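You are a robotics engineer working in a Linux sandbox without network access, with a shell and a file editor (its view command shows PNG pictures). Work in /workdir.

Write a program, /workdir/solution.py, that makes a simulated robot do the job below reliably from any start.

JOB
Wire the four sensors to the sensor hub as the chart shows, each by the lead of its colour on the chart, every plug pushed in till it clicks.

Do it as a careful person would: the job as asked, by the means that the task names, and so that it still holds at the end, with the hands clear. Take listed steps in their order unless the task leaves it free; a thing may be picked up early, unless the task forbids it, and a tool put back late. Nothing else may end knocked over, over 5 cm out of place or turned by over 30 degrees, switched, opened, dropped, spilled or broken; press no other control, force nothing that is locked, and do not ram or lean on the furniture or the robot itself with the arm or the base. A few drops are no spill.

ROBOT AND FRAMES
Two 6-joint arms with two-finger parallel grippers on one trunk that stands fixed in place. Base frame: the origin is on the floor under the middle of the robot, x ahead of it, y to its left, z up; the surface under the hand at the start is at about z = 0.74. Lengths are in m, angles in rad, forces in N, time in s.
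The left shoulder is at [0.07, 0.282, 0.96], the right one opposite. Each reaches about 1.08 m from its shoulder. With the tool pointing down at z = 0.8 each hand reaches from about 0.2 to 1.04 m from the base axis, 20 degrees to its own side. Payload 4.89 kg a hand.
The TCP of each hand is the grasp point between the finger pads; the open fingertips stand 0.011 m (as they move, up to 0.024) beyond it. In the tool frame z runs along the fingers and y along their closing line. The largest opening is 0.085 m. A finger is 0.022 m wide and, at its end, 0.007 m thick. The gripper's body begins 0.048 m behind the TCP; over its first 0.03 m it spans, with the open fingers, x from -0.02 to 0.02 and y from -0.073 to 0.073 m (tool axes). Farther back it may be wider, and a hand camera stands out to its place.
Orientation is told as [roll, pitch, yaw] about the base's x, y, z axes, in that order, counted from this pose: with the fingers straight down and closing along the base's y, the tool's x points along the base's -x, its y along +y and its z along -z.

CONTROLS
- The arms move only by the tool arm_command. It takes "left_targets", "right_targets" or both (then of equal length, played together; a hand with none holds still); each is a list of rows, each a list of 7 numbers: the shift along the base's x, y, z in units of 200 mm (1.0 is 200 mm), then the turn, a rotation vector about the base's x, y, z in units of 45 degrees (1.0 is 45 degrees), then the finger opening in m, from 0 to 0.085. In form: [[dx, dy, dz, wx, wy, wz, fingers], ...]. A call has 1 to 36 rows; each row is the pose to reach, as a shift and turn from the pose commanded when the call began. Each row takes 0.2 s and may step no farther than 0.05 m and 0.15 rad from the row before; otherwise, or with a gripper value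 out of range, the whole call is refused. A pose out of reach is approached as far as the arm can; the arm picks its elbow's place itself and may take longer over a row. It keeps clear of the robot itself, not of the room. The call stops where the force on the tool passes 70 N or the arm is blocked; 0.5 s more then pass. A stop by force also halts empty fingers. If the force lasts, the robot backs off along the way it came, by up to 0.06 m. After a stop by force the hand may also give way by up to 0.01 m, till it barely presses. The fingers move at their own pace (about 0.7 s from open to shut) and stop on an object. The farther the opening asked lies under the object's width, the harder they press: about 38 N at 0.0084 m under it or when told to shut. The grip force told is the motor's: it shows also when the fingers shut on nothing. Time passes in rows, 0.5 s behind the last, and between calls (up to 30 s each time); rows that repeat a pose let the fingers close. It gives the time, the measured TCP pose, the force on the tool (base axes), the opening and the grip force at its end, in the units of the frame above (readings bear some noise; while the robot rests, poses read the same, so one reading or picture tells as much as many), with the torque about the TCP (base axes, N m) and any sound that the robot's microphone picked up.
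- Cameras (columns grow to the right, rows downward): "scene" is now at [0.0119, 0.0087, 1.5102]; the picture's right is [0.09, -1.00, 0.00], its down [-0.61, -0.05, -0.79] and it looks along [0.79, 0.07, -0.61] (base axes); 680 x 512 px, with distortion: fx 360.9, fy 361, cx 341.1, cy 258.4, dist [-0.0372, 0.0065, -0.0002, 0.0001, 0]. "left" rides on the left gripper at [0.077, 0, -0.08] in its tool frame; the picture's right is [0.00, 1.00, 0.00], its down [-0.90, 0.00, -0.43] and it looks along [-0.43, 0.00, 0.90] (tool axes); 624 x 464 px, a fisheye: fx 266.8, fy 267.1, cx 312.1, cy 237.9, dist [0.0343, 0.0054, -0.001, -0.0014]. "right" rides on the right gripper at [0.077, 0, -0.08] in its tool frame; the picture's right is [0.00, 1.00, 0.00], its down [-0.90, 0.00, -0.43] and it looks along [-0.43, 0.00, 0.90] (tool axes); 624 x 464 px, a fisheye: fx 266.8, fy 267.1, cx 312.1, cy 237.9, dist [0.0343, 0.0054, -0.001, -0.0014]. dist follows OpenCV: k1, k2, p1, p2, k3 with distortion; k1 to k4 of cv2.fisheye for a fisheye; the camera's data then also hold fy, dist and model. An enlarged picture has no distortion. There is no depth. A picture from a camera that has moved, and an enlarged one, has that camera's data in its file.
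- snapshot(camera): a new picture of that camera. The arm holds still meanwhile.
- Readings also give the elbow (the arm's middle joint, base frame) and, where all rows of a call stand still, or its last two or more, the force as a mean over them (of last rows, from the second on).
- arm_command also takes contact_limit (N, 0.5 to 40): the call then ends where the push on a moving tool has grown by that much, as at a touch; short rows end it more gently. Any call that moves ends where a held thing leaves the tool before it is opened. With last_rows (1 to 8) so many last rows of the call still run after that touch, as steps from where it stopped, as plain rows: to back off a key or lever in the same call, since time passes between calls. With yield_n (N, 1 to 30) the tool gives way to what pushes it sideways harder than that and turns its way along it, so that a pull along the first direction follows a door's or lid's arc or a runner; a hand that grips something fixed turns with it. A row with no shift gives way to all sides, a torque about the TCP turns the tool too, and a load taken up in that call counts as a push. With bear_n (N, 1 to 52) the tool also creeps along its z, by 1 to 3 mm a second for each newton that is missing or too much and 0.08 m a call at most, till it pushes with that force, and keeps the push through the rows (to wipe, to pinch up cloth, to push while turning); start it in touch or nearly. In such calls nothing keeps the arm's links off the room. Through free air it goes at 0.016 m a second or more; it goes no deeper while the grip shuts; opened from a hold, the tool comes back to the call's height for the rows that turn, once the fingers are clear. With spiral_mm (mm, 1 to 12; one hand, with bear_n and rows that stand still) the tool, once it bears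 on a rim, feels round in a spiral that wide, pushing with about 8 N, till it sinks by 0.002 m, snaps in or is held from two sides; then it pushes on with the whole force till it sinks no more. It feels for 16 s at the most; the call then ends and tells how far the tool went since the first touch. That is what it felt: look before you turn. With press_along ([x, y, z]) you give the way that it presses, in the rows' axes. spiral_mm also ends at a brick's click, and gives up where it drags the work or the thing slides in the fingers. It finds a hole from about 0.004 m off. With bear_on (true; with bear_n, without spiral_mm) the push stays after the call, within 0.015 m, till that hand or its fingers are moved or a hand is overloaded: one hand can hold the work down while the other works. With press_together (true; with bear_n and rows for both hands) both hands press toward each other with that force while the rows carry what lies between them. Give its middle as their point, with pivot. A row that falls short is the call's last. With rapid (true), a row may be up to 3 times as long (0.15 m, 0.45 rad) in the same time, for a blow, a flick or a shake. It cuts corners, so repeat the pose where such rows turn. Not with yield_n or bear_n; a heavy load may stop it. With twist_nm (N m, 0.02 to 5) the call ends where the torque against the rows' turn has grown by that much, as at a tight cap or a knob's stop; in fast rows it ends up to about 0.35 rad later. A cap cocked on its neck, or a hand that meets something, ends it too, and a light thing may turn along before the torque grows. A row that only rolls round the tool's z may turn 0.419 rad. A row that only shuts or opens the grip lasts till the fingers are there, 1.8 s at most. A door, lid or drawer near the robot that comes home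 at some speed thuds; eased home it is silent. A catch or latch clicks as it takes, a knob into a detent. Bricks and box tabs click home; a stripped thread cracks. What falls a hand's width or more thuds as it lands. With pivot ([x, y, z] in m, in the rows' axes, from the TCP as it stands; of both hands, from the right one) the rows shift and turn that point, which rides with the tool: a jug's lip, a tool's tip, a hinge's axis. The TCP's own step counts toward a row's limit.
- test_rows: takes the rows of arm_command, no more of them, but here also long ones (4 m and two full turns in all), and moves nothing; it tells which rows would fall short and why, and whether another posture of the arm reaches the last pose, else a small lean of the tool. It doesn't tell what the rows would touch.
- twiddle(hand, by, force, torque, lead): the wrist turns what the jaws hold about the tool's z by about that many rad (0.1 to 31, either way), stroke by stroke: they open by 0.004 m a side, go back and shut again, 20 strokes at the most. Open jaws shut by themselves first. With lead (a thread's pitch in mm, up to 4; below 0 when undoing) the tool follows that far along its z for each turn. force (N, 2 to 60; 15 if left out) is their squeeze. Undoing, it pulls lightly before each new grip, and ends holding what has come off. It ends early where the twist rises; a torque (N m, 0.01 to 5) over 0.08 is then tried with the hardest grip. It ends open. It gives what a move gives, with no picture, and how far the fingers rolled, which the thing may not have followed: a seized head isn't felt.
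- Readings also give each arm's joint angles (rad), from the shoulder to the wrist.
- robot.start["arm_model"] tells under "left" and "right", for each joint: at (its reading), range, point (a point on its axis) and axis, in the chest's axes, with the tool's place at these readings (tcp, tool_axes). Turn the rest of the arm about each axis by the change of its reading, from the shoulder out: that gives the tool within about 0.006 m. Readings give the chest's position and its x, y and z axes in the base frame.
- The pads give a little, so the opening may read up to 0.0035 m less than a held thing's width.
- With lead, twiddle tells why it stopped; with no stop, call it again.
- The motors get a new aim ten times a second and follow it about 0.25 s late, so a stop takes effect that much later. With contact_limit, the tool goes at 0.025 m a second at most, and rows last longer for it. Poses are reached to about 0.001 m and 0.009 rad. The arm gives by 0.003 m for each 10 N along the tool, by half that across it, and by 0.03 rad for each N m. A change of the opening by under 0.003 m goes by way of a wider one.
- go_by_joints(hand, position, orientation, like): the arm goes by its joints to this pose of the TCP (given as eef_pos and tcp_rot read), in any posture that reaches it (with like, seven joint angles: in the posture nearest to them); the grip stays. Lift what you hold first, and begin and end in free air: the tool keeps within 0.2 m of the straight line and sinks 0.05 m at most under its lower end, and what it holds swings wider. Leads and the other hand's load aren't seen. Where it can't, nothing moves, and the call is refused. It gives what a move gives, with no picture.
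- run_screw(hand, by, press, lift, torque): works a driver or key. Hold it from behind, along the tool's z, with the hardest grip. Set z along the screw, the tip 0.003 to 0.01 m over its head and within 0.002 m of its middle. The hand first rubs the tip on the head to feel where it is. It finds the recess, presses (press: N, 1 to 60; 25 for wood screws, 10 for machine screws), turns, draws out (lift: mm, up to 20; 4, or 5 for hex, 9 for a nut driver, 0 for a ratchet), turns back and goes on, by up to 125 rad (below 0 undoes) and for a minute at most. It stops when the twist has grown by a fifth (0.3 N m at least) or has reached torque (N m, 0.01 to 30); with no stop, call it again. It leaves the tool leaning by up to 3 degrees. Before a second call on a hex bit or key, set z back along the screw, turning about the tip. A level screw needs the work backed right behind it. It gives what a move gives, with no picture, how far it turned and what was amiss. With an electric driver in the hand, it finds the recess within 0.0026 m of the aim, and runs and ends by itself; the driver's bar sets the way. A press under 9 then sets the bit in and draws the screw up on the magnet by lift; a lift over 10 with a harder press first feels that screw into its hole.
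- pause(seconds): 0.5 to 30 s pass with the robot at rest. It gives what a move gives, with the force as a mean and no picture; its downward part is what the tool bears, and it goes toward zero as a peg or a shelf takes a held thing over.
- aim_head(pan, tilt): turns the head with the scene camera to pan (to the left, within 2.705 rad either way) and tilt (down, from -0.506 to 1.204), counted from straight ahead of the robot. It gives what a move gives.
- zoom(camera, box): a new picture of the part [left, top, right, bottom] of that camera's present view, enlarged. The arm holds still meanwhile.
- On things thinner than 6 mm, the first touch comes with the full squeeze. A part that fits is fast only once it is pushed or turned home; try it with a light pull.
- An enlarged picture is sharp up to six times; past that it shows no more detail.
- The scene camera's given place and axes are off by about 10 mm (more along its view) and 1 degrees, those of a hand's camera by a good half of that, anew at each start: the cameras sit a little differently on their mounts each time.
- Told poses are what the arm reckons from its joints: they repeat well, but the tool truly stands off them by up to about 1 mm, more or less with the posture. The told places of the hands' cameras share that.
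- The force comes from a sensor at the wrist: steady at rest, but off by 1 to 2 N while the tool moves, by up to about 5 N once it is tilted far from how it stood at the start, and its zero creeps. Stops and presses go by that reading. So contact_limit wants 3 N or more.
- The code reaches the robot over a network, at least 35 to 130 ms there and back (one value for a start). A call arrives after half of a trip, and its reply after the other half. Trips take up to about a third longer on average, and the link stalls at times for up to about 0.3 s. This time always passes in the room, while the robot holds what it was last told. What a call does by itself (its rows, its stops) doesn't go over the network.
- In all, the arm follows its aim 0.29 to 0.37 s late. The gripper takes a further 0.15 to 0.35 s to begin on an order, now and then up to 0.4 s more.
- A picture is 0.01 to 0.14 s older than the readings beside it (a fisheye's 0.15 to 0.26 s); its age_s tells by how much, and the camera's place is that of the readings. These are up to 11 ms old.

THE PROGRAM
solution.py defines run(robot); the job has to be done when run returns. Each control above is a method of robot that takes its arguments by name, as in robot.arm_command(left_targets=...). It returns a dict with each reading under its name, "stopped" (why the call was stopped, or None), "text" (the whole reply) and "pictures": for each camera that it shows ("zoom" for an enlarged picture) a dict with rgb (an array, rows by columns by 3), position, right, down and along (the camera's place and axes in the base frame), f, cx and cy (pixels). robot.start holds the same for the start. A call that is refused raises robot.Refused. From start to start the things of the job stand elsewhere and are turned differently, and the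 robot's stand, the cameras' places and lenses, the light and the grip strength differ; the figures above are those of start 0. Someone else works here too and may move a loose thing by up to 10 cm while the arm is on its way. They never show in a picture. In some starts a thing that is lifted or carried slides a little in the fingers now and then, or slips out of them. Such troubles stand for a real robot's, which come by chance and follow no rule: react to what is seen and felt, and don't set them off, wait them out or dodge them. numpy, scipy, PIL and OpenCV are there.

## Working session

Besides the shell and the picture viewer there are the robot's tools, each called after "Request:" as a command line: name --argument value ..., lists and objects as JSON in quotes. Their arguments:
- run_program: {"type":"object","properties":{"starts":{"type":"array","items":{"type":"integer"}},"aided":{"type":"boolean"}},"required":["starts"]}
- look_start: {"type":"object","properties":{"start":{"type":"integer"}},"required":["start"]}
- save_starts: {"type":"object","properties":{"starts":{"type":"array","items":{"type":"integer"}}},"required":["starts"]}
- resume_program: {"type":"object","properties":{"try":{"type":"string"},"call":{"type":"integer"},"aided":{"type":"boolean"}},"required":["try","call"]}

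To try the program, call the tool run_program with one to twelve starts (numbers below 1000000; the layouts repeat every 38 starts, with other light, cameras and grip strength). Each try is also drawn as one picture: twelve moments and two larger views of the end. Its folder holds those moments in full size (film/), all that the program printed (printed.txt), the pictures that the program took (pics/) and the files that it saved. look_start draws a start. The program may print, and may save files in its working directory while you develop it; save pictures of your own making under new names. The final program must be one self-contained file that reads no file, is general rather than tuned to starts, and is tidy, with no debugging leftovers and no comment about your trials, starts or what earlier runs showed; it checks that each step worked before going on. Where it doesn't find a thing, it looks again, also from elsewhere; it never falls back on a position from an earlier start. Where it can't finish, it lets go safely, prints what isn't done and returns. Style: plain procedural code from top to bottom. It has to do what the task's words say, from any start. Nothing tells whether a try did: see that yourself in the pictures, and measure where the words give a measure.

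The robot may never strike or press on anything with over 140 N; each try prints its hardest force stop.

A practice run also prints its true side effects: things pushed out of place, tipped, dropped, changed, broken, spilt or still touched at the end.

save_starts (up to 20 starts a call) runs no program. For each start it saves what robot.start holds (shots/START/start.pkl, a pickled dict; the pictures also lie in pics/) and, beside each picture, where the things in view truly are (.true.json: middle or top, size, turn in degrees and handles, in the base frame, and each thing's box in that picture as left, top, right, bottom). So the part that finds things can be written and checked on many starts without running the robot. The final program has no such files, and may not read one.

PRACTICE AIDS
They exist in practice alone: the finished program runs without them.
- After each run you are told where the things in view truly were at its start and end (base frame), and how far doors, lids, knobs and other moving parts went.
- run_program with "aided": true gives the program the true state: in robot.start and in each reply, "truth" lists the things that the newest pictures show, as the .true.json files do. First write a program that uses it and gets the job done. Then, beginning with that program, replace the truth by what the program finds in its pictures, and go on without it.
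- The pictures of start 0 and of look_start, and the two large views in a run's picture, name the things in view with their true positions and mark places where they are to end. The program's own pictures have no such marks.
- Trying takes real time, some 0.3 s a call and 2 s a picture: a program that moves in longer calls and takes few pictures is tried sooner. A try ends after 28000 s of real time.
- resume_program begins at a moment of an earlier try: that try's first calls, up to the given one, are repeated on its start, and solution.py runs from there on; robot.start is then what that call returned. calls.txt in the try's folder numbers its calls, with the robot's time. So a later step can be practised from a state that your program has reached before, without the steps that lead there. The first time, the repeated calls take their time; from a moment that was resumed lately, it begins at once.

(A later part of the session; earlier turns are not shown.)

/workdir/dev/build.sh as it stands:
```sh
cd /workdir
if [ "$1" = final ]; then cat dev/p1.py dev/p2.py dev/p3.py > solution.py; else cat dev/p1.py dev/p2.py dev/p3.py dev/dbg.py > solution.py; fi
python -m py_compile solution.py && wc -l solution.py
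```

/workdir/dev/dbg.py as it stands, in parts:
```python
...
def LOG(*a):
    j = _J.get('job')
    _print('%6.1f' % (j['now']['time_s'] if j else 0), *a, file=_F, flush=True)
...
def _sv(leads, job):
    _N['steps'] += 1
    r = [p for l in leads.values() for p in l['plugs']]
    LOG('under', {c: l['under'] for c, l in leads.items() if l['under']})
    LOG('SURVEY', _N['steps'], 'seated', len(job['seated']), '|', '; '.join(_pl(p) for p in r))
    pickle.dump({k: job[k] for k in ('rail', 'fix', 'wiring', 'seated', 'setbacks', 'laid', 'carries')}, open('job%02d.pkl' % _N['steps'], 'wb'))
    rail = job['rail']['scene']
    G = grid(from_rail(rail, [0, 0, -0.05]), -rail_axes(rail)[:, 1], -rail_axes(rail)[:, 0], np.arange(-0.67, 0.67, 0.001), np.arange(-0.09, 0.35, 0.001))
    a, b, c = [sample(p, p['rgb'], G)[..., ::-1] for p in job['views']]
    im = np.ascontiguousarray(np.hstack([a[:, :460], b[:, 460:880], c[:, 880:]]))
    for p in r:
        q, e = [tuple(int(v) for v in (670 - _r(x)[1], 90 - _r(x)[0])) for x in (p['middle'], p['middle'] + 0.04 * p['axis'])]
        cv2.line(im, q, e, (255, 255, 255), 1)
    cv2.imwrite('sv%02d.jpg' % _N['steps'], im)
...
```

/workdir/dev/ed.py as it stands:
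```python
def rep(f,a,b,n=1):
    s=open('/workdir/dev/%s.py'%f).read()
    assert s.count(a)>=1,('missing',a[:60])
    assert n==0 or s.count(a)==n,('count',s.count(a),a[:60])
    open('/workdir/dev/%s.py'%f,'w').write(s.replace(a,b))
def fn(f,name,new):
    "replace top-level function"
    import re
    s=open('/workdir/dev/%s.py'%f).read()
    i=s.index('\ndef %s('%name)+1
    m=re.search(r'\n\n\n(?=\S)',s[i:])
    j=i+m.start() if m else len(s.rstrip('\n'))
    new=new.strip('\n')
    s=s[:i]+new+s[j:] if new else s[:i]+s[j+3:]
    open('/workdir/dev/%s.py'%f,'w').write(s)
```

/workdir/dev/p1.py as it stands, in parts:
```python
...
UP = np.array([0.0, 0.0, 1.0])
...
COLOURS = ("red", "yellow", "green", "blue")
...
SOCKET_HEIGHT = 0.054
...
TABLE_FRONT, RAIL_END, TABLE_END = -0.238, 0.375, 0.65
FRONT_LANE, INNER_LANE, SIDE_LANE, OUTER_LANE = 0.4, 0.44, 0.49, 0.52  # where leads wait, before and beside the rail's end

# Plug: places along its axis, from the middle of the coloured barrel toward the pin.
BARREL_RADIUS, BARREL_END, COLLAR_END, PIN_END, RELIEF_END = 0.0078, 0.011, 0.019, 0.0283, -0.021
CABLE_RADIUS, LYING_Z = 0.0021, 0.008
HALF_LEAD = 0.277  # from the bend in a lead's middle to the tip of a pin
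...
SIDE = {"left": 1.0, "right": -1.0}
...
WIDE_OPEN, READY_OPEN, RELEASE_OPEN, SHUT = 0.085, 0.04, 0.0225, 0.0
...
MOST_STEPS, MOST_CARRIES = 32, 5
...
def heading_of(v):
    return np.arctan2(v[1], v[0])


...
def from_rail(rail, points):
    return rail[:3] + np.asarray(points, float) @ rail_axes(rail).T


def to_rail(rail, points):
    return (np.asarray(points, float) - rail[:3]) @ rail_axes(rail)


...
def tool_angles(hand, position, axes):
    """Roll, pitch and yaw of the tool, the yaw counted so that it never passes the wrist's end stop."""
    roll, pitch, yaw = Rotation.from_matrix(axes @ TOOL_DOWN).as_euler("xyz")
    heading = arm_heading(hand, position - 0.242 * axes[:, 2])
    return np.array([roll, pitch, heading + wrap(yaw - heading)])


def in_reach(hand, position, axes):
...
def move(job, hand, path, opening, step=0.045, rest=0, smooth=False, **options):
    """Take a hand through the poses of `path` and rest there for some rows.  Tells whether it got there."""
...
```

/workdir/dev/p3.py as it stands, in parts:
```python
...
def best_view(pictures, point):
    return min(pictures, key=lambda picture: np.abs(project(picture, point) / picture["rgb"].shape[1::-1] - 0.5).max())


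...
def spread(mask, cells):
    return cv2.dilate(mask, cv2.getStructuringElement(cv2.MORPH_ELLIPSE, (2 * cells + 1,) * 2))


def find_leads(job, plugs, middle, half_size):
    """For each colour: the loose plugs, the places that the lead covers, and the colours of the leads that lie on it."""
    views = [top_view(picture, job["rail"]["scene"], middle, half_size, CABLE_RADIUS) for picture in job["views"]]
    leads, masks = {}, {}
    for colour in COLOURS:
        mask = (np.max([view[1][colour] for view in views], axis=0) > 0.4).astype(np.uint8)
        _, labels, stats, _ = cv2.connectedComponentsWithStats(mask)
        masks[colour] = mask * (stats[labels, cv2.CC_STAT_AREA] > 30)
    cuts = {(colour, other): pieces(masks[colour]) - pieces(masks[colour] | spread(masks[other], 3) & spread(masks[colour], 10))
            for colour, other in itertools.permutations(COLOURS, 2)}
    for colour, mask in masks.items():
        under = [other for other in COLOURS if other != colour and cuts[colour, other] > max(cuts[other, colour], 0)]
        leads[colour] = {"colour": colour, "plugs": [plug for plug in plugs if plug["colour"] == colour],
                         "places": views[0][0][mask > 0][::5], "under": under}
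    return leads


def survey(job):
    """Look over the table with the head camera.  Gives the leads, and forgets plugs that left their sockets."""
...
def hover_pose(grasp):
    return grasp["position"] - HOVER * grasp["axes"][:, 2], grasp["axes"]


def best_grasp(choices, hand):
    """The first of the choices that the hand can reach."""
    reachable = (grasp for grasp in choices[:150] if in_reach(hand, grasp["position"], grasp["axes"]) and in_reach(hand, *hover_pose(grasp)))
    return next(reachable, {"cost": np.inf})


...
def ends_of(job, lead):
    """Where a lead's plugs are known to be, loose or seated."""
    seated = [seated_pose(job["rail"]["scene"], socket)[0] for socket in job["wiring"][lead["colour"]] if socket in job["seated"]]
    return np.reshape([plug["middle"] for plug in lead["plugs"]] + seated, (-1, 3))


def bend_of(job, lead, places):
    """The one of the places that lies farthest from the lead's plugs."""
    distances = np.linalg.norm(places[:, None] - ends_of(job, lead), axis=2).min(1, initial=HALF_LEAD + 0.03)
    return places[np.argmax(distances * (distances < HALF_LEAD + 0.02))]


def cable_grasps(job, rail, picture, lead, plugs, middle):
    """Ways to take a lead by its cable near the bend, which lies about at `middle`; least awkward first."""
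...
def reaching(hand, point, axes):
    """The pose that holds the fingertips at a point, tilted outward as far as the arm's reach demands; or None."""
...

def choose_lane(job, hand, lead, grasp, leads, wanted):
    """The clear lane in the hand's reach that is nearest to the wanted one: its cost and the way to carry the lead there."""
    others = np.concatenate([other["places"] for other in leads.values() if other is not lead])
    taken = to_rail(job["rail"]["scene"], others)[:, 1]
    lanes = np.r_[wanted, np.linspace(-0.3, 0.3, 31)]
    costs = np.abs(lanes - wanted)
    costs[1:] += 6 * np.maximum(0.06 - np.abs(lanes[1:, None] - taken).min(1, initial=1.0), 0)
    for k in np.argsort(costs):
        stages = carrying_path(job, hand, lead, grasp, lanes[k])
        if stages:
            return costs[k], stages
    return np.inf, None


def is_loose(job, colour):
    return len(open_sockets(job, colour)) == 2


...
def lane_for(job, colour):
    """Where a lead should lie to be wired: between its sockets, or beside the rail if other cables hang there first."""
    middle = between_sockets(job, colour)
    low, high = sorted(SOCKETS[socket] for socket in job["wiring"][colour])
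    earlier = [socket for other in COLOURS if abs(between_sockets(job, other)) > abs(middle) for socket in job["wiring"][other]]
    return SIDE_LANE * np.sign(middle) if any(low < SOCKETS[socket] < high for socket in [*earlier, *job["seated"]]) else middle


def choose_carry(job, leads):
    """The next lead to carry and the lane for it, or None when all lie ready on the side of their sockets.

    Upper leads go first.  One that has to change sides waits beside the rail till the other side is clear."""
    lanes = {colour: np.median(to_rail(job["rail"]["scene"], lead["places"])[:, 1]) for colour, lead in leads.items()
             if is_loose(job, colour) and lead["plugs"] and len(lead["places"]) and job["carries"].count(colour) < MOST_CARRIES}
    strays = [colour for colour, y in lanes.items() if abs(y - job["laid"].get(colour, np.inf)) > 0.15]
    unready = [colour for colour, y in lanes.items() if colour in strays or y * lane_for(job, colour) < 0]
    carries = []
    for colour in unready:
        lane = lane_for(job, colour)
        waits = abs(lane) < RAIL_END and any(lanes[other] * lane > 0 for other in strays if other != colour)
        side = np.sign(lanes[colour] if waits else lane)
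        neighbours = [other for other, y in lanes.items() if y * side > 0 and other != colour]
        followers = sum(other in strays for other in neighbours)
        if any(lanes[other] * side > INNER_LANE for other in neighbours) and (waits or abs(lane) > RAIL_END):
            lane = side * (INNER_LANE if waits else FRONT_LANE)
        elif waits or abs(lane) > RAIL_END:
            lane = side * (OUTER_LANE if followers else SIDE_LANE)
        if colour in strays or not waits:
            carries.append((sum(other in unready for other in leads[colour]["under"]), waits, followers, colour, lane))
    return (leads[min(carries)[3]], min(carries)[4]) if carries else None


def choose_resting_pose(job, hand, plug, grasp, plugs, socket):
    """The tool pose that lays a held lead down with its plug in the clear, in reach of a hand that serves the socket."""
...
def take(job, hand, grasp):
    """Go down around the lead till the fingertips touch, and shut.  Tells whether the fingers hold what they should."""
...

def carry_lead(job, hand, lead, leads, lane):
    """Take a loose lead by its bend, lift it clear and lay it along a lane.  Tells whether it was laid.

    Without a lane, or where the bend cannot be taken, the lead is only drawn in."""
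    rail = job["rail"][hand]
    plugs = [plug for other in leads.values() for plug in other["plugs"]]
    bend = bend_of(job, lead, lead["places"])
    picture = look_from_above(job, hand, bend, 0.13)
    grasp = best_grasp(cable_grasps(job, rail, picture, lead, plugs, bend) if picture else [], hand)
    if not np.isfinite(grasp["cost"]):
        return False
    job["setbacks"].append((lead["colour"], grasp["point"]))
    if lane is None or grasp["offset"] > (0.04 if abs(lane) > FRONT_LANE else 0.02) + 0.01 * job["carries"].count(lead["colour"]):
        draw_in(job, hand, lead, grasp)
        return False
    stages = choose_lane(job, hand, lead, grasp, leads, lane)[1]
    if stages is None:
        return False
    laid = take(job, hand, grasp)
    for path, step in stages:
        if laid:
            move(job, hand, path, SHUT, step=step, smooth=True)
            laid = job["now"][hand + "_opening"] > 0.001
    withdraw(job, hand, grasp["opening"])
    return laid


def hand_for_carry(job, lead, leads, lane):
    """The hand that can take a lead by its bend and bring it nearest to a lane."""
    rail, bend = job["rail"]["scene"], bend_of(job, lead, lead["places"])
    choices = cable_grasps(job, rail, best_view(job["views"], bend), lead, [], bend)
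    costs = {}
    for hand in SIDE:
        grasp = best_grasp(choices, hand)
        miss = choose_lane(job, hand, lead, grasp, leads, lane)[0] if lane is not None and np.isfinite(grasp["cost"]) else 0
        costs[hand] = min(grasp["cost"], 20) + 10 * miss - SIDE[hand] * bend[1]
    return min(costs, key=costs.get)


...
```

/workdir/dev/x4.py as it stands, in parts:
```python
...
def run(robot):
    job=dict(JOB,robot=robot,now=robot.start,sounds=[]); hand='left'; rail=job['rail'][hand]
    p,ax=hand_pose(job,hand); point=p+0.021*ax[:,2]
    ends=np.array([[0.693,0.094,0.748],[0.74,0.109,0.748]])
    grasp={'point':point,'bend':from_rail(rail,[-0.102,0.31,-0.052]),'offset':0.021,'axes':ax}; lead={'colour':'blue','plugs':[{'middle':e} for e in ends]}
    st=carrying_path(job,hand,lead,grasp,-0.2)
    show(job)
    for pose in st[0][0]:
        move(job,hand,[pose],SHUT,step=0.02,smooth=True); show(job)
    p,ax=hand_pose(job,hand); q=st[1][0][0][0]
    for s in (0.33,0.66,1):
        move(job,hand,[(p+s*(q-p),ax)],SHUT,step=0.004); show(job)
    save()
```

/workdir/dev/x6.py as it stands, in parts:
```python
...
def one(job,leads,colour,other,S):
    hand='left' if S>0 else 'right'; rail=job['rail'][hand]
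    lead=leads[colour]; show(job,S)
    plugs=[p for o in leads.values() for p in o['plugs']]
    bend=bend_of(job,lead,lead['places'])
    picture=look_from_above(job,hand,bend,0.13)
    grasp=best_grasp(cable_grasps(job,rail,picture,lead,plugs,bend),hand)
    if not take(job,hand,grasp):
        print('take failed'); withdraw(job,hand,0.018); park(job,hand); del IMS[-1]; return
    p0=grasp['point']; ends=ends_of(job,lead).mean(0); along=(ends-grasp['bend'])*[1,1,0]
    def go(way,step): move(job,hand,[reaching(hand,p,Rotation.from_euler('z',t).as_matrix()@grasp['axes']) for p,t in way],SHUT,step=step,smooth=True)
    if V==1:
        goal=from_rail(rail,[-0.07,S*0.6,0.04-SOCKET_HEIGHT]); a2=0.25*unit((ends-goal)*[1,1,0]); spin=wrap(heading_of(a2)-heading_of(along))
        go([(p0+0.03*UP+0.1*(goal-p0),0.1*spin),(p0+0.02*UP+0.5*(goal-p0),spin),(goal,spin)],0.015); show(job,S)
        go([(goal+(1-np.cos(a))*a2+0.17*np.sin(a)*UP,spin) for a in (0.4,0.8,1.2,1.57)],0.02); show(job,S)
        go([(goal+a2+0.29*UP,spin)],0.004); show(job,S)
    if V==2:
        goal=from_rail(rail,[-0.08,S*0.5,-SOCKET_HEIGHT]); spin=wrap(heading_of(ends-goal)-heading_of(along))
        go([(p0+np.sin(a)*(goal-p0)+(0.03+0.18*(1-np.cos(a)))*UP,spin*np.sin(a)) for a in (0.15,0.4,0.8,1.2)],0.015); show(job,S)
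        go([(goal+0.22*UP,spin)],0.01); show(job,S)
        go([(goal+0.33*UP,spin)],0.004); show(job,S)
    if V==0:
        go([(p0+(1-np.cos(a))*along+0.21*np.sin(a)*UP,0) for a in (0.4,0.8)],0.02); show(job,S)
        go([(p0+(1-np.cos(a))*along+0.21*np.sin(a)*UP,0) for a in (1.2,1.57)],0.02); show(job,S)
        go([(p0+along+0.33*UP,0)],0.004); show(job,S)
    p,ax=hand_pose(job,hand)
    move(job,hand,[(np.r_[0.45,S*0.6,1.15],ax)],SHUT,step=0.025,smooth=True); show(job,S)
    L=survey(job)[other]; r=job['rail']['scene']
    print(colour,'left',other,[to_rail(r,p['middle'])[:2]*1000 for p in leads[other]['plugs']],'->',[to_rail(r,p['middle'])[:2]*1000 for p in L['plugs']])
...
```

```bash
cd /workdir && python - <<'E'
import sys; sys.path.insert(0,'dev')
from ed import *
f='p3'
rep(f,'''    """For each colour: the loose plugs, the places that the lead covers, and the colours of the leads that lie on it."""''',
'''    """For each colour: the loose plugs, the places that the lead covers, whether it is in a pile and which leads lie on it."""''')
rep(f,'''        leads[colour] = {"colour": colour, "plugs": [plug for plug in plugs if plug["colour"] == colour],
                         "places": views[0][0][mask > 0][::5], "under": under}''',
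'''        piled = any(np.any(spread(mask, 4) & masks[other]) for other in COLOURS if other != colour and other not in job["laid"])
        leads[colour] = {"colour": colour, "plugs": [plug for plug in plugs if plug["colour"] == colour],
                         "places": views[0][0][mask > 0][::5], "piled": piled, "under": under}''')
fn(f,'carrying_path','''def is_tangled(job, lead, grasp):
    """Whether a lead is in a pile and lies so that it can be drawn out toward the table's end."""
    bend, ends = to_rail(job["rail"]["scene"], [grasp["bend"], ends_of(job, lead).mean(0)])[:, 1]
    return lead["piled"] and not job["seated"] and np.sign(bend) * (bend - ends) > 0.15


def rising_way(job, rail, lead, grasp):
    """The fingertips' way up till a lead nearly hangs: an arc over its plugs, or a pull that draws it out of a tangle."""
    angles = np.linspace(0, np.pi / 2, 5)[:, None]
    if not is_tangled(job, lead, grasp):
        along = (ends_of(job, lead).mean(0) - grasp["bend"]) * [1, 1, 0]
        return (grasp["point"] + (1 - np.cos(angles)) * along + (0.21 - grasp["offset"]) * np.sin(angles) * UP)[1:]
    x, y, z = to_rail(rail, grasp["point"])
    first, last = np.array([[min(x, -0.05), y, z + 0.03], [-0.08, SIDE_LANE * np.sign(y), z + 0.03]])
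    return from_rail(rail, first + np.sin(angles) * (last - first) + (0.18 - grasp["offset"]) * (1 - np.cos(angles)) * UP)


def carrying_path(job, hand, lead, grasp, lane):
    """The stages, each with its length of step, that lift a lead by its bend and lay it along a lane; or None.

    The hand rises, lifts the plugs slowly so that they do not swing, carries them, and lets them touch down pointing
    at the rail while it draws back and keeps the cable taut."""
    rail = job["rail"][hand]
    hang = HALF_LEAD + grasp["offset"]
    rise = rising_way(job, rail, lead, grasp)
    lifted = np.r_[rise[-1, :2], grasp["point"][2] + hang + (0.1 if job["seated"] else 0.05)]
    arrived = np.r_[from_rail(rail, [-0.1, lane, 0])[:2], lifted[2]]
    turned = Rotation.from_euler("z", rail[3] - heading_of(ends_of(job, lead).mean(0) - grasp["bend"])).as_matrix() @ grasp["axes"]
    spin = tool_angles(hand, arrived, turned)[2] - tool_angles(hand, lifted, grasp["axes"])[2]
    landing = 0.075 if abs(lane) > (FRONT_LANE + INNER_LANE) / 2 else -0.035
    slope = [from_rail(rail, [landing - hang * back, lane, hang * up + CABLE_RADIUS - SOCKET_HEIGHT])
             for back, up in ((0.0, 1.12), (0.0, 1.0), (0.3, 0.92), (0.52, 0.84), (0.86, 0.5), (1.0, 0.12), (1.03, 0.025))]
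    stages = [([(point, 0.0) for point in rise], 0.015), ([(lifted, 0.0)], 0.004),
              ([(lifted + share * (arrived - lifted), share * spin) for share in np.linspace(0.2, 1, 5)] + [(slope[0], spin)], 0.025),
              ([(point, spin) for point in slope[1:4]], 0.008), ([(point, spin) for point in slope[4:]], 0.02)]
    stages = [([reaching(hand, point, Rotation.from_euler("z", turn).as_matrix() @ grasp["axes"]) for point, turn in way], step)
              for way, step in stages]
    return None if any(pose is None for path, _ in stages for pose in path) else stages


def lane_of(job, lead):
    return np.median(to_rail(job["rail"]["scene"], lead["places"])[:, 1])


def is_astray(job, lead):
    """Whether a loose lead lies anywhere but in the lane that it was carried to."""
    colour = lead["colour"]
    return is_loose(job, colour) and len(lead["places"]) > 0 and abs(lane_of(job, lead) - job["laid"].get(colour, np.inf)) > 0.15


def room_in(job, lane, leads):
    """How far the middle line of a lane keeps from some leads."""
    return min([np.abs(to_rail(job["rail"]["scene"], lead["places"])[:, 1] - lane).min(initial=1.0) for lead in leads], default=1.0)
''')
fn(f,'choose_lane','''def choose_lane(job, hand, lead, grasp, leads, wanted):
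    """The clear lane in the hand's reach that is nearest to the wanted one: its cost and the way to carry the lead there."""
    others = [other for colour, other in leads.items() if colour != lead["colour"]]
    costs = {lane: abs(lane - wanted) + 20 * max(0.06 - room_in(job, lane, others), 0) for lane in np.linspace(-0.3, 0.3, 31)}
    costs[wanted] = 0.8 * (room_in(job, wanted, [other for other in others if is_astray(job, other)]) < LANE_ROOM)
    for lane in sorted(costs, key=costs.get):
        stages = carrying_path(job, hand, lead, grasp, lane)
        if stages:
            return costs[lane], stages
    return np.inf, None
''')
fn(f,'choose_carry','''def choose_carry(job, leads):
    """The next lead to carry and the lane for it, or None when all lie ready on the side of their sockets.

    Leads that are neither covered nor kept from their lane go first.  One that has to change sides waits beside the
    rail till the other side is clear."""
    lanes = {colour: lane_of(job, lead) for colour, lead in leads.items()
             if is_loose(job, colour) and lead["plugs"] and len(lead["places"]) and job["carries"].count(colour) < MOST_CARRIES}
    strays = [colour for colour in lanes if is_astray(job, leads[colour])]
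    unready = [colour for colour, y in lanes.items() if colour in strays or y * lane_for(job, colour) < 0]
    carries = []
    for colour in unready:
        lane = lane_for(job, colour)
        waits = abs(lane) < RAIL_END and any(lanes[other] * lane > 0 for other in strays if other != colour)
        side = np.sign(lanes[colour] if waits else lane)
        neighbours = [other for other, y in lanes.items() if y * side > 0 and other != colour]
        followers = [leads[other] for other in neighbours if other in strays]
        if any(lanes[other] * side > INNER_LANE for other in neighbours) and (waits or abs(lane) > RAIL_END):
            lane = side * (INNER_LANE if waits else FRONT_LANE)
        elif waits or abs(lane) > RAIL_END:
            lane = side * (OUTER_LANE if followers else SIDE_LANE)
        if colour in strays or not waits:
            covered = sum(other in unready for other in leads[colour]["under"])
            carries.append((covered, room_in(job, lane, followers) < LANE_ROOM, waits, len(followers), colour, lane))
    return (leads[min(carries)[-2]], min(carries)[-1]) if carries else None
''')
rep(f,'''    laid = take(job, hand, grasp)
    for path, step in stages:
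        if laid:
            move(job, hand, path, SHUT, step=step, smooth=True)
            laid = job["now"][hand + "_opening"] > 0.001
    withdraw''','''    laid = take(job, hand, grasp) and follow(job, hand, stages[:2])
    if laid and is_tangled(job, lead, grasp):
        stages = choose_lane(job, hand, lead, grasp, survey(job), lane)[1]
    laid = laid and follow(job, hand, stages[2:])
    withdraw''')
rep(f,'''def carry_lead(job''','''def follow(job, hand, stages):
    """Take a held cable through some stages of its way.  Tells whether it is still held."""
    for path, step in stages:
        move(job, hand, path, SHUT, step=step, smooth=True)
        if job["now"][hand + "_opening"] < 0.001:
            return False
    return True


def carry_lead(job''')
rep('p1','''# where leads wait, before and beside the rail's end
''','''# where leads wait, before and beside the rail's end
LANE_ROOM = 0.04  # a lead that lies nearer than this to a lane's middle line blocks it
''')
rep('dbg',"""LOG('under', {c: l['under'] for c, l in leads.items() if l['under']})""","""LOG('under', {c: l['under'] for c, l in leads.items() if l['under']}, 'piled', [c for c, l in leads.items() if l['piled']])""")
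E
sh dev/build.sh; python dev/t11.py 23 49:3 92:2 66:1 47:1 2>&1 | tail -40
```

```text
1458 solution.py
   4.6 under {'green': ['blue']} piled ['green', 'blue']
   4.6 ===== 49 3
   4.6  carry blue to -0.20
   7.5   cable [-95. 314. -52.] (array([-93., 313., -52.]), array([-114.,  295.,  -52.]), 'move c0.75 t-277 w18 lean-0 roll0 h60', 'off 28')
   7.5   lane left 0.28 (array([-360.,   85.,  -26.]), 'tilt 0.0')
  13.9  take True short -2.6 tcp [-114.5  295.   -32.6] F [0. 0. 0.] op 4.0
  33.8 under {'green': ['blue']} piled ['green', 'blue']
  33.8   lane left 0.28 (array([-360.,   85.,  -26.]), 'tilt 0.0')
  55.7  carried True left
   4.6 under {'yellow': ['red']} piled ['red', 'yellow']
   4.6 ===== 92 2
   4.6  carry red to -0.52
   7.5   cable [-154. -395.  -52.] (array([-149., -396.,  -53.]), array([-152., -393.,  -53.]), 'move c0.15 t-277 w18 lean-0 roll0 h155', 'off 4')
   7.5   lane right 0.00 (array([-214., -521.,  -24.]), 'tilt 0.2')
  16.5  take True short -2.6 tcp [-152.  -393.   -33.5] F [0. 0. 0.] op 4.0
  33.4 under {'yellow': ['red']} piled ['red', 'yellow']
  33.4   lane right 0.00 (array([-214., -521.,  -24.]), 'tilt 0.2')
  53.5  carried True right
   4.6 under {'blue': ['green']} piled ['green', 'blue']
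   4.6 ===== 66 1
   4.6  carry green to 0.52
   7.5   cable [-128.  343.  -52.] (array([-132.,  342.,  -52.]), array([-138.,  339.,  -52.]), 'move c0.32 t-277 w18 lean-0 roll0 h15', 'off 7')
   7.5   lane left 0.00 (array([-218.,  519.,  -23.]), 'tilt 0.0')
  12.9  take True short -2.6 tcp [-137.7  339.   -33.1] F [0. 0. 0.] op 4.0
  30.4 under {'blue': ['green']} piled ['green', 'blue']
  30.4   lane left 0.00 (array([-218.,  519.,  -23.]), 'tilt 0.0')
  51.7  carried True left
   4.6 under {'green': ['blue']} piled ['red', 'yellow', 'green', 'blue']
   4.6 ===== 47 1
   4.6  carry red to -0.52
   7.7   cable [ -55. -412.  -52.] (array([ -59., -410.,  -52.]), array([ -62., -407.,  -52.]), 'move c0.19 t-277 w18 lean-0 roll0 h155', 'off 4')
   7.7   lane right inf None
   7.7  carried False right
{'pic': 0, 'steps': 7, 'moves': 0, 'carries': 4, 'pushes': 0, 'bad': ['carry@8']}
```

```bash
cd /workdir && grep -h "  lane" runs/023*/log.txt runs/015*/log.txt | awk '{print $4}' | sort | uniq -c; python - <<'E'
import sys; sys.path.insert(0,'dev')
from ed import *
f='p3'
fn(f,'best_grasp','''def reachable(choices, hand):
    """Those of the first choices that the hand can reach."""
    return (grasp for grasp in choices[:150] if in_reach(hand, grasp["position"], grasp["axes"]) and in_reach(hand, *hover_pose(grasp)))


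def best_grasp(choices, hand):
    return next(reachable(choices, hand), {"cost": np.inf})
''')
rep(f,'''def is_loose(job, colour):''','''def choose_cable_grasp(job, hand, lead, choices, leads, lane):
    """The best grasp of a cable, or the best with the hand turned round if that gets nearer to the lane; and its cost."""
    first = best_grasp(choices, hand)
    if lane is None or not np.isfinite(first["cost"]):
        return first["cost"], first
    turned = best_grasp([grasp for grasp in choices if grasp["axes"][:, 0] @ first["axes"][:, 0] < 0], hand)
    return min([(grasp["cost"] + 10 * min(choose_lane(job, hand, lead, grasp, leads, lane)[0], 2.0), grasp)
                for grasp in (first, turned) if np.isfinite(grasp["cost"])], key=lambda option: option[0])


def is_loose(job, colour):''')
rep(f,'''    grasp = best_grasp(cable_grasps(job, rail, picture, lead, plugs, bend) if picture else [], hand)
    if not np.isfinite(grasp["cost"]):
        return False
''','''    choices = cable_grasps(job, rail, picture, lead, plugs, bend) if picture else []
    cost, grasp = choose_cable_grasp(job, hand, lead, choices, leads, lane)
    if not np.isfinite(cost):
        return False
''')
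fn(f,'hand_for_carry','''def hand_for_carry(job, lead, leads, lane):
    """The hand that can take a lead by its bend and bring it nearest to a lane."""
    bend = bend_of(job, lead, lead["places"])
    choices = cable_grasps(job, job["rail"]["scene"], best_view(job["views"], bend), lead, [], bend)
    return min(SIDE, key=lambda hand: min(choose_cable_grasp(job, hand, lead, choices, leads, lane)[0], 50) - SIDE[hand] * bend[1])
''')
rep(f,'''def reachable(choices, hand):
    """Those of the first choices that the hand can reach."""
    return (grasp for grasp in choices[:150] if in_reach(hand, grasp["position"], grasp["axes"]) and in_reach(hand, *hover_pose(grasp)))


def best_grasp(choices, hand):
    return next(reachable(choices, hand), {"cost": np.inf})
''','''def best_grasp(choices, hand):
    """The first of the choices that the hand can reach."""
    reachable = (grasp for grasp in choices[:150] if in_reach(hand, grasp["position"], grasp["axes"]) and in_reach(hand, *hover_pose(grasp)))
    return next(reachable, {"cost": np.inf})
''')
E
sh dev/build.sh; time python dev/t11.py 23 49:3 92:2 66:1 47:1 2>&1 | tail -40
```

```text
    117 0.00
      3 0.04
1464 solution.py
   7.5   lane left 0.00 (array([-348., -200.,  -22.]), 'tilt 0.4')
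   7.5   lane left 0.00 (array([-348., -200.,  -22.]), 'tilt 0.4')
  15.5  take True short -2.6 tcp [-114.5  295.   -32.6] F [0. 0. 0.] op 4.0
  35.4 under {'green': ['blue']} piled ['green', 'blue']
  35.4   lane left 0.00 (array([-348., -200.,  -22.]), 'tilt 0.4')
  61.4  carried True left
   4.6 under {'yellow': ['red']} piled ['red', 'yellow']
   4.6 ===== 92 2
   4.6  carry red to -0.52
   7.5   cable [-154. -395.  -52.] (array([-149., -396.,  -53.]), array([-152., -393.,  -53.]), 'move c0.15 t-277 w18 lean-0 roll0 h155', 'off 4')
   7.5   lane right 0.00 (array([-214., -521.,  -24.]), 'tilt 0.2')
   7.5   lane right 0.00 (array([-214., -521.,  -24.]), 'tilt 0.2')
   7.5   lane right 0.00 (array([-214., -521.,  -24.]), 'tilt 0.2')
  16.5  take True short -2.6 tcp [-152.  -393.   -33.5] F [0. 0. 0.] op 4.0
  33.4 under {'yellow': ['red']} piled ['red', 'yellow']
  33.4   lane right 0.00 (array([-214., -521.,  -24.]), 'tilt 0.2')
  53.5  carried True right
   4.6 under {'blue': ['green']} piled ['green', 'blue']
   4.6 ===== 66 1
   4.6  carry green to 0.52
   7.5   cable [-128.  343.  -52.] (array([-132.,  342.,  -52.]), array([-138.,  339.,  -52.]), 'move c0.32 t-277 w18 lean-0 roll0 h15', 'off 7')
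   7.5   lane left 0.00 (array([-218.,  519.,  -23.]), 'tilt 0.0')
   7.5   lane left inf None
   7.5   lane left 0.00 (array([-218.,  519.,  -23.]), 'tilt 0.0')
  12.9  take True short -2.6 tcp [-137.7  339.   -33.1] F [0. 0. 0.] op 4.0
  30.4 under {'blue': ['green']} piled ['green', 'blue']
  30.4   lane left 0.00 (array([-218.,  519.,  -23.]), 'tilt 0.0')
  51.7  carried True left
   4.6 under {'green': ['blue']} piled ['red', 'yellow', 'green', 'blue']
   4.6 ===== 47 1
   4.6  carry red to -0.52
   7.7   cable [ -55. -412.  -52.] (array([ -59., -410.,  -52.]), array([ -62., -407.,  -52.]), 'move c0.19 t-277 w18 lean-0 roll0 h155', 'off 4')
   7.7   lane right inf None
   7.7   lane right 0.00 (array([-214., -520.,  -23.]), 'tilt 0.0')
   7.7   lane right 0.00 (array([-214., -520.,  -23.]), 'tilt 0.0')
  13.1  take True short -2.6 tcp [ -61.6 -406.9  -32.7] F [0. 0. 0.] op 4.0
  29.6 under {'green': ['blue']} piled ['red', 'yellow', 'green', 'blue']
  29.6   lane right 0.00 (array([-214., -520.,  -23.]), 'tilt 0.0')
  50.7  carried True right
{'pic': 0, 'steps': 8, 'moves': 0, 'carries': 4, 'pushes': 0, 'bad': []}
real	0m13.511s
user	0m13.083s
sys	0m1.112s
```

Request:
run_program --starts '[79,80,82,83,85,87,89,130,104,110,113,100]'

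```text
start 79: the program ran to its end; ended at 618 s after 279 calls; force stops 0; side effects: none; picture: runs/028_start79/film.png
truly, at the start (base frame, m): yellow lead middle [0.641, -0.153, 0.744]; yellow plug middle [0.621, 0.001, 0.748], turned -20.0 degrees; yellow plug middle [0.671, -0.016, 0.748], turned -165.0 degrees; green lead middle [0.656, 0.297, 0.744]; green plug middle [0.615, 0.147, 0.748], turned 174.0 degrees; green plug middle [0.661, 0.156, 0.748], turned 176.0 degrees; red lead middle [0.638, -0.073, 0.743]; red plug middle [0.662, 0.081, 0.748], turned -10.0 degrees; red plug middle [0.701, 0.052, 0.748], turned 161.0 degrees; blue lead middle [0.695, 0.302, 0.745]; blue plug middle [0.747, 0.161, 0.748], turned 22.0 degrees; blue plug middle [0.784, 0.188, 0.748], turned 33.0 degrees
truly, at the end (base frame, m): yellow lead middle [0.676, 0.261, 0.765]; yellow plug middle [0.8, 0.409, 0.793], turned -103.0 degrees; yellow plug middle [0.8, 0.118, 0.793], turned 105.0 degrees; green lead middle [0.689, 0.167, 0.772]; green plug middle [0.8, 0.295, 0.794], turned 35.0 degrees; green plug middle [0.799, 0.046, 0.794], turned 54.0 degrees; red lead middle [0.674, 0.015, 0.773]; red plug middle [0.799, -0.095, 0.794], turned -97.0 degrees; red plug middle [0.8, 0.154, 0.793], turned 101.0 degrees; blue lead middle [0.683, -0.08, 0.778]; blue plug middle [0.799, -0.21, 0.793], turned -92.0 degrees; blue plug middle [0.8, 0.01, 0.793], turned -90.0 degrees
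seated 8 steps 16 carries 6 moves 0 pushes 8 t 618 take@116 carry@119

start 80: the program ran to its end; ended at 591 s after 267 calls; force stops 0; side effects: none; picture: runs/028_start80/film.png
truly, at the start (base frame, m): yellow lead middle [0.697, -0.325, 0.743]; yellow plug middle [0.674, -0.17, 0.748], turned -175.0 degrees; yellow plug middle [0.709, -0.189, 0.748], turned 3.0 degrees; green lead middle [0.716, 0.12, 0.744]; green plug middle [0.659, -0.015, 0.748], turned 177.0 degrees; green plug middle [0.709, -0.029, 0.748], turned 171.0 degrees; red lead middle [0.766, -0.344, 0.744]; red plug middle [0.79, -0.192, 0.748], turned 162.0 degrees; red plug middle [0.828, -0.219, 0.748], turned 164.0 degrees; blue lead middle [0.746, 0.121, 0.745]; blue plug middle [0.764, -0.031, 0.748], turned -167.0 degrees; blue plug middle [0.801, -0.01, 0.748], turned -167.0 degrees
truly, at the end (base frame, m): yellow lead middle [0.726, 0.062, 0.765]; yellow plug middle [0.849, 0.21, 0.794], turned -114.0 degrees; yellow plug middle [0.85, -0.082, 0.793], turned 98.0 degrees; green lead middle [0.739, -0.033, 0.772]; green plug middle [0.849, 0.095, 0.794], turned -32.0 degrees; green plug middle [0.85, -0.154, 0.794], turned 75.0 degrees; red lead middle [0.741, -0.167, 0.77]; red plug middle [0.85, -0.295, 0.793], turned 95.0 degrees; red plug middle [0.85, -0.046, 0.793], turned 113.0 degrees; blue lead middle [0.715, -0.294, 0.765]; blue plug middle [0.85, -0.41, 0.794], turned -79.0 degrees; blue plug middle [0.85, -0.19, 0.793], turned -52.0 degrees
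seated 8 steps 15 carries 5 moves 0 pushes 8 t 590

start 82: the program ran to its end; ended at 588 s after 264 calls; force stops 0; side effects: none; picture: runs/028_start82/film.png
truly, at the start (base frame, m): yellow lead middle [0.668, -0.182, 0.744]; yellow plug middle [0.607, -0.037, 0.748], turned 15.0 degrees; yellow plug middle [0.653, -0.046, 0.748], turned 9.0 degrees; green lead middle [0.672, 0.312, 0.743]; green plug middle [0.627, 0.163, 0.748], turned 171.0 degrees; green plug middle [0.675, 0.172, 0.748], turned 171.0 degrees; red lead middle [0.7, -0.21, 0.745]; red plug middle [0.752, -0.069, 0.748], turned -28.0 degrees; red plug middle [0.781, -0.092, 0.748], turned -27.0 degrees; blue lead middle [0.763, 0.224, 0.743]; blue plug middle [0.709, 0.083, 0.748], turned 157.0 degrees; blue plug middle [0.758, 0.08, 0.748], turned -23.0 degrees
truly, at the end (base frame, m): yellow lead middle [0.676, 0.211, 0.765]; yellow plug middle [0.799, 0.36, 0.794], turned -98.0 degrees; yellow plug middle [0.799, 0.068, 0.794], turned 97.0 degrees; green lead middle [0.689, 0.118, 0.771]; green plug middle [0.8, 0.245, 0.793], turned -27.0 degrees; green plug middle [0.8, -0.004, 0.793], turned 80.0 degrees; red lead middle [0.691, -0.017, 0.771]; red plug middle [0.799, -0.145, 0.794], turned -179.0 degrees; red plug middle [0.799, 0.104, 0.794], turned 169.0 degrees; blue lead middle [0.665, -0.156, 0.765]; blue plug middle [0.799, -0.26, 0.793], turned -21.0 degrees; blue plug middle [0.799, -0.04, 0.794], turned 81.0 degrees
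seated 8 steps 14 carries 5 moves 0 pushes 8 t 588

start 83: the program ran to its end; ended at 592 s after 264 calls; force stops 0; side effects: none; picture: runs/028_start83/film.png
truly, at the start (base frame, m): yellow lead middle [0.647, -0.303, 0.745]; yellow plug middle [0.636, -0.149, 0.748], turned -14.0 degrees; yellow plug middle [0.684, -0.168, 0.748], turned -152.0 degrees; green lead middle [0.619, 0.075, 0.743]; green plug middle [0.629, -0.085, 0.748], turned 7.0 degrees; green plug middle [0.672, -0.05, 0.748], turned 14.0 degrees; red lead middle [0.678, -0.308, 0.744]; red plug middle [0.728, -0.162, 0.748], turned 155.0 degrees; red plug middle [0.762, -0.195, 0.748], turned 156.0 degrees; blue lead middle [0.738, 0.109, 0.743]; blue plug middle [0.749, -0.044, 0.748], turned -171.0 degrees; blue plug middle [0.79, -0.024, 0.748], turned 17.0 degrees
truly, at the end (base frame, m): yellow lead middle [0.676, 0.061, 0.765]; yellow plug middle [0.799, 0.21, 0.794], turned -113.0 degrees; yellow plug middle [0.799, -0.082, 0.794], turned 125.0 degrees; green lead middle [0.689, -0.034, 0.772]; green plug middle [0.799, 0.095, 0.794], turned -51.0 degrees; green plug middle [0.799, -0.154, 0.794], turned 28.0 degrees; red lead middle [0.69, -0.168, 0.771]; red plug middle [0.799, -0.295, 0.794], turned -116.0 degrees; red plug middle [0.799, -0.046, 0.794], turned 113.0 degrees; blue lead middle [0.665, -0.297, 0.765]; blue plug middle [0.799, -0.41, 0.794], turned 61.0 degrees; blue plug middle [0.799, -0.19, 0.794], turned 78.0 degrees
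seated 8 steps 14 carries 5 moves 0 pushes 8 t 592

start 85: the program ran to its end; ended at 595 s after 268 calls; force stops 0; side effects: none; picture: runs/028_start85/film.png
truly, at the start (base frame, m): yellow lead middle [0.7, -0.193, 0.743]; yellow plug middle [0.628, -0.055, 0.748], turned 24.0 degrees; yellow plug middle [0.677, -0.056, 0.748], turned 17.0 degrees; green lead middle [0.721, 0.322, 0.743]; green plug middle [0.638, 0.19, 0.748], turned 156.0 degrees; green plug middle [0.687, 0.186, 0.748], turned 156.0 degrees; red lead middle [0.77, -0.302, 0.744]; red plug middle [0.767, -0.148, 0.748], turned 177.0 degrees; red plug middle [0.792, -0.165, 0.748], turned 178.0 degrees; blue lead middle [0.72, 0.212, 0.744]; blue plug middle [0.737, 0.055, 0.748], turned -147.0 degrees; blue plug middle [0.767, 0.094, 0.748], turned 34.0 degrees
truly, at the end (base frame, m): yellow lead middle [0.676, 0.162, 0.765]; yellow plug middle [0.8, 0.31, 0.793], turned -104.0 degrees; yellow plug middle [0.8, 0.018, 0.793], turned 96.0 degrees; green lead middle [0.689, 0.068, 0.772]; green plug middle [0.799, 0.195, 0.794], turned 20.0 degrees; green plug middle [0.799, -0.054, 0.794], turned 56.0 degrees; red lead middle [0.691, -0.067, 0.771]; red plug middle [0.799, -0.195, 0.794], turned 174.0 degrees; red plug middle [0.8, 0.054, 0.794], turned 109.0 degrees; blue lead middle [0.669, -0.179, 0.765]; blue plug middle [0.799, -0.31, 0.794], turned -42.0 degrees; blue plug middle [0.8, -0.09, 0.793], turned 23.0 degrees
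seated 8 steps 15 carries 5 moves 0 pushes 8 t 594

start 87: the program ran to its end; ended at 590 s after 265 calls; force stops 0; side effects: none; picture: runs/028_start87/film.png
truly, at the start (base frame, m): yellow lead middle [0.645, -0.133, 0.743]; yellow plug middle [0.611, 0.019, 0.748], turned 19.0 degrees; yellow plug middle [0.658, 0.007, 0.748], turned 5.0 degrees; green lead middle [0.694, 0.349, 0.743]; green plug middle [0.631, 0.207, 0.748], turned 164.0 degrees; green plug middle [0.68, 0.209, 0.748], turned -171.0 degrees; red lead middle [0.728, -0.135, 0.743]; red plug middle [0.708, 0.02, 0.748], turned 0.0 degrees; red plug middle [0.754, 0.003, 0.748], turned 0.0 degrees; blue lead middle [0.719, 0.247, 0.744]; blue plug middle [0.693, 0.094, 0.748], turned 178.0 degrees; blue plug middle [0.74, 0.109, 0.748], turned -1.0 degrees
truly, at the end (base frame, m): yellow lead middle [0.676, 0.211, 0.764]; yellow plug middle [0.8, 0.36, 0.793], turned -114.0 degrees; yellow plug middle [0.8, 0.068, 0.793], turned 89.0 degrees; green lead middle [0.689, 0.118, 0.771]; green plug middle [0.799, 0.245, 0.794], turned -51.0 degrees; green plug middle [0.799, -0.004, 0.794], turned 32.0 degrees; red lead middle [0.691, -0.016, 0.77]; red plug middle [0.799, -0.145, 0.794], turned -121.0 degrees; red plug middle [0.8, 0.104, 0.793], turned 105.0 degrees; blue lead middle [0.665, -0.147, 0.765]; blue plug middle [0.799, -0.26, 0.794], turned 56.0 degrees; blue plug middle [0.8, -0.04, 0.793], turned 86.0 degrees
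seated 8 steps 14 carries 5 moves 0 pushes 8 t 590

start 89: the program ran to its end; ended at 628 s after 274 calls; force stops 0; side effects: none; picture: runs/028_start89/film.png
truly, at the start (base frame, m): yellow lead middle [0.679, -0.295, 0.743]; yellow plug middle [0.625, -0.149, 0.748], turned 13.0 degrees; yellow plug middle [0.673, -0.155, 0.748], turned 12.0 degrees; green lead middle [0.626, 0.23, 0.743]; green plug middle [0.613, 0.075, 0.748], turned -177.0 degrees; green plug middle [0.658, 0.094, 0.748], turned -178.0 degrees; red lead middle [0.688, -0.175, 0.746]; red plug middle [0.737, -0.031, 0.748], turned -25.0 degrees; red plug middle [0.773, -0.065, 0.748], turned 154.0 degrees; blue lead middle [0.74, 0.277, 0.743]; blue plug middle [0.734, 0.121, 0.748], turned -174.0 degrees; blue plug middle [0.778, 0.142, 0.748], turned 6.0 degrees
truly, at the end (base frame, m): yellow lead middle [0.676, 0.162, 0.765]; yellow plug middle [0.8, 0.31, 0.793], turned -120.0 degrees; yellow plug middle [0.799, 0.018, 0.794], turned 124.0 degrees; green lead middle [0.688, 0.066, 0.772]; green plug middle [0.8, 0.195, 0.794], turned 7.0 degrees; green plug middle [0.8, -0.054, 0.793], turned 22.0 degrees; red lead middle [0.701, -0.076, 0.777]; red plug middle [0.799, 0.054, 0.794], turned -87.0 degrees; red plug middle [0.8, -0.195, 0.793], turned -117.0 degrees; blue lead middle [0.664, -0.195, 0.767]; blue plug middle [0.799, -0.31, 0.794], turned -23.0 degrees; blue plug middle [0.799, -0.09, 0.794], turned 62.0 degrees
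seated 8 steps 15 carries 5 moves 0 pushes 8 t 628 take@489

start 130: the program ran to its end; ended at 598 s after 264 calls; force stops 0; side effects: none; picture: runs/028_start130/film.png
truly, at the start (base frame, m): yellow lead middle [0.729, -0.176, 0.744]; yellow plug middle [0.678, -0.029, 0.748], turned 11.0 degrees; yellow plug middle [0.726, -0.037, 0.748], turned 8.0 degrees; green lead middle [0.712, 0.284, 0.743]; green plug middle [0.671, 0.134, 0.748], turned 172.0 degrees; green plug middle [0.718, 0.144, 0.748], turned 172.0 degrees; red lead middle [0.751, -0.24, 0.746]; red plug middle [0.792, -0.094, 0.748], turned -29.0 degrees; red plug middle [0.822, -0.116, 0.748], turned -28.0 degrees; blue lead middle [0.79, 0.173, 0.743]; blue plug middle [0.707, 0.042, 0.748], turned 156.0 degrees; blue plug middle [0.755, 0.037, 0.748], turned -24.0 degrees
truly, at the end (base frame, m): yellow lead middle [0.726, 0.211, 0.765]; yellow plug middle [0.85, 0.36, 0.794], turned -123.0 degrees; yellow plug middle [0.849, 0.068, 0.794], turned 130.0 degrees; green lead middle [0.739, 0.117, 0.772]; green plug middle [0.849, 0.245, 0.794], turned 10.0 degrees; green plug middle [0.849, -0.004, 0.794], turned 66.0 degrees; red lead middle [0.74, -0.016, 0.771]; red plug middle [0.849, -0.145, 0.794], turned -179.0 degrees; red plug middle [0.85, 0.104, 0.794], turned 111.0 degrees; blue lead middle [0.715, -0.147, 0.765]; blue plug middle [0.849, -0.26, 0.794], turned -13.0 degrees; blue plug middle [0.849, -0.04, 0.794], turned 75.0 degrees
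seated 8 steps 14 carries 5 moves 0 pushes 8 t 597

start 104: the program ran to its end; ended at 588 s after 263 calls; force stops 0; side effects: none; picture: runs/028_start104/film.png
truly, at the start (base frame, m): yellow lead middle [0.596, -0.198, 0.742]; yellow plug middle [0.624, -0.045, 0.748], turned -20.0 degrees; yellow plug middle [0.662, -0.075, 0.748], turned -20.0 degrees; green lead middle [0.672, 0.228, 0.744]; green plug middle [0.626, 0.077, 0.748], turned -7.0 degrees; green plug middle [0.687, 0.089, 0.748], turned -9.0 degrees; red lead middle [0.68, -0.283, 0.743]; red plug middle [0.742, -0.141, 0.748], turned -31.0 degrees; red plug middle [0.773, -0.179, 0.748], turned -31.0 degrees; blue lead middle [0.656, 0.199, 0.744]; blue plug middle [0.746, 0.064, 0.748], turned -141.0 degrees; blue plug middle [0.767, 0.124, 0.748], turned 25.0 degrees
truly, at the end (base frame, m): yellow lead middle [0.676, 0.161, 0.765]; yellow plug middle [0.8, 0.309, 0.794], turned -99.0 degrees; yellow plug middle [0.8, 0.018, 0.793], turned 121.0 degrees; green lead middle [0.689, 0.066, 0.771]; green plug middle [0.8, 0.195, 0.793], turned 54.0 degrees; green plug middle [0.799, -0.054, 0.794], turned 57.0 degrees; red lead middle [0.69, -0.068, 0.772]; red plug middle [0.799, -0.195, 0.794], turned -114.0 degrees; red plug middle [0.8, 0.054, 0.794], turned 143.0 degrees; blue lead middle [0.665, -0.202, 0.768]; blue plug middle [0.799, -0.09, 0.794], turned -156.0 degrees; blue plug middle [0.799, -0.31, 0.793], turned 96.0 degrees
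seated 8 steps 14 carries 5 moves 0 pushes 8 t 588

start 110: the program ran to its end; ended at 625 s after 279 calls; force stops 0; side effects: none; picture: runs/028_start110/film.png
truly, at the start (base frame, m): yellow lead middle [0.575, -0.341, 0.731]; yellow plug middle [0.623, -0.194, 0.748], turned -30.0 degrees; yellow plug middle [0.655, -0.23, 0.748], turned -29.0 degrees; green lead middle [0.703, 0.226, 0.743]; green plug middle [0.643, 0.082, 0.748], turned 165.0 degrees; green plug middle [0.691, 0.086, 0.748], turned 163.0 degrees; red lead middle [0.743, -0.36, 0.743]; red plug middle [0.734, -0.205, 0.748], turned -4.0 degrees; red plug middle [0.778, -0.225, 0.748], turned -4.0 degrees; blue lead middle [0.686, 0.13, 0.746]; blue plug middle [0.737, -0.016, 0.748], turned -152.0 degrees; blue plug middle [0.771, 0.02, 0.748], turned 28.0 degrees
truly, at the end (base frame, m): yellow lead middle [0.676, 0.061, 0.765]; yellow plug middle [0.799, 0.209, 0.794], turned -99.0 degrees; yellow plug middle [0.799, -0.082, 0.794], turned 96.0 degrees; green lead middle [0.689, -0.032, 0.772]; green plug middle [0.8, 0.095, 0.794], turned -12.0 degrees; green plug middle [0.799, -0.154, 0.794], turned 67.0 degrees; red lead middle [0.69, -0.168, 0.77]; red plug middle [0.799, -0.295, 0.793], turned -95.0 degrees; red plug middle [0.799, -0.046, 0.794], turned 94.0 degrees; blue lead middle [0.664, -0.299, 0.767]; blue plug middle [0.799, -0.41, 0.794], turned -67.0 degrees; blue plug middle [0.799, -0.19, 0.794], turned 78.0 degrees
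seated 8 steps 15 carries 6 moves 1 pushes 8 t 625 draw carry@127

start 113: the program ran to its end; ended at 660 s after 299 calls; force stops 0; side effects: none; picture: runs/028_start113/film.png
truly, at the start (base frame, m): yellow lead middle [0.686, -0.151, 0.744]; yellow plug middle [0.63, -0.006, 0.748], turned -167.0 degrees; yellow plug middle [0.679, -0.012, 0.748], turned -167.0 degrees; green lead middle [0.695, 0.23, 0.744]; green plug middle [0.619, 0.091, 0.748], turned 160.0 degrees; green plug middle [0.667, 0.095, 0.748], turned 160.0 degrees; red lead middle [0.721, -0.304, 0.743]; red plug middle [0.745, -0.151, 0.748], turned -90.0 degrees; red plug middle [0.784, -0.179, 0.748], turned -15.0 degrees; blue lead middle [0.747, 0.268, 0.744]; blue plug middle [0.753, 0.107, 0.748], turned 10.0 degrees; blue plug middle [0.795, 0.143, 0.748], turned -179.0 degrees
truly, at the end (base frame, m): yellow lead middle [0.676, 0.167, 0.768]; yellow plug middle [0.799, 0.018, 0.793], turned -86.0 degrees; yellow plug middle [0.8, 0.309, 0.793], turned 79.0 degrees; green lead middle [0.689, 0.066, 0.773]; green plug middle [0.799, 0.195, 0.794], turned -22.0 degrees; green plug middle [0.799, -0.054, 0.794], turned 67.0 degrees; red lead middle [0.691, -0.066, 0.772]; red plug middle [0.799, -0.195, 0.794], turned -111.0 degrees; red plug middle [0.799, 0.054, 0.794], turned 102.0 degrees; blue lead middle [0.665, -0.197, 0.765]; blue plug middle [0.799, -0.31, 0.794], turned -65.0 degrees; blue plug middle [0.799, -0.09, 0.794], turned 81.0 degrees
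seated 8 steps 17 carries 7 moves 1 pushes 8 t 659 draw carry@294

start 100: the program ran to its end; ended at 627 s after 278 calls; force stops 0; side effects: none; picture: runs/028_start100/film.png
truly, at the start (base frame, m): yellow lead middle [0.706, -0.425, 0.743]; yellow plug middle [0.661, -0.275, 0.748], turned 7.0 degrees; yellow plug middle [0.735, -0.283, 0.748], turned 178.0 degrees; green lead middle [0.628, -0.006, 0.733]; green plug middle [0.675, -0.153, 0.748], turned -151.0 degrees; green plug middle [0.708, -0.118, 0.748], turned -151.0 degrees; red lead middle [0.739, -0.312, 0.744]; red plug middle [0.766, -0.159, 0.748], turned -18.0 degrees; red plug middle [0.804, -0.188, 0.748], turned -17.0 degrees; blue lead middle [0.785, 0.148, 0.743]; blue plug middle [0.76, -0.006, 0.748], turned 179.0 degrees; blue plug middle [0.806, 0.009, 0.748], turned -1.0 degrees
truly, at the end (base frame, m): yellow lead middle [0.726, 0.062, 0.765]; yellow plug middle [0.85, 0.21, 0.793], turned 134.0 degrees; yellow plug middle [0.85, -0.082, 0.793], turned 107.0 degrees; green lead middle [0.739, -0.033, 0.77]; green plug middle [0.85, 0.095, 0.793], turned -57.0 degrees; green plug middle [0.85, -0.154, 0.793], turned 75.0 degrees; red lead middle [0.741, -0.167, 0.77]; red plug middle [0.85, -0.295, 0.793], turned -129.0 degrees; red plug middle [0.85, -0.046, 0.793], turned 95.0 degrees; blue lead middle [0.715, -0.294, 0.765]; blue plug middle [0.85, -0.41, 0.793], turned -83.0 degrees; blue plug middle [0.85, -0.19, 0.793], turned 76.0 degrees
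seated 8 steps 15 carries 6 moves 1 pushes 8 t 626 draw carry@70
```

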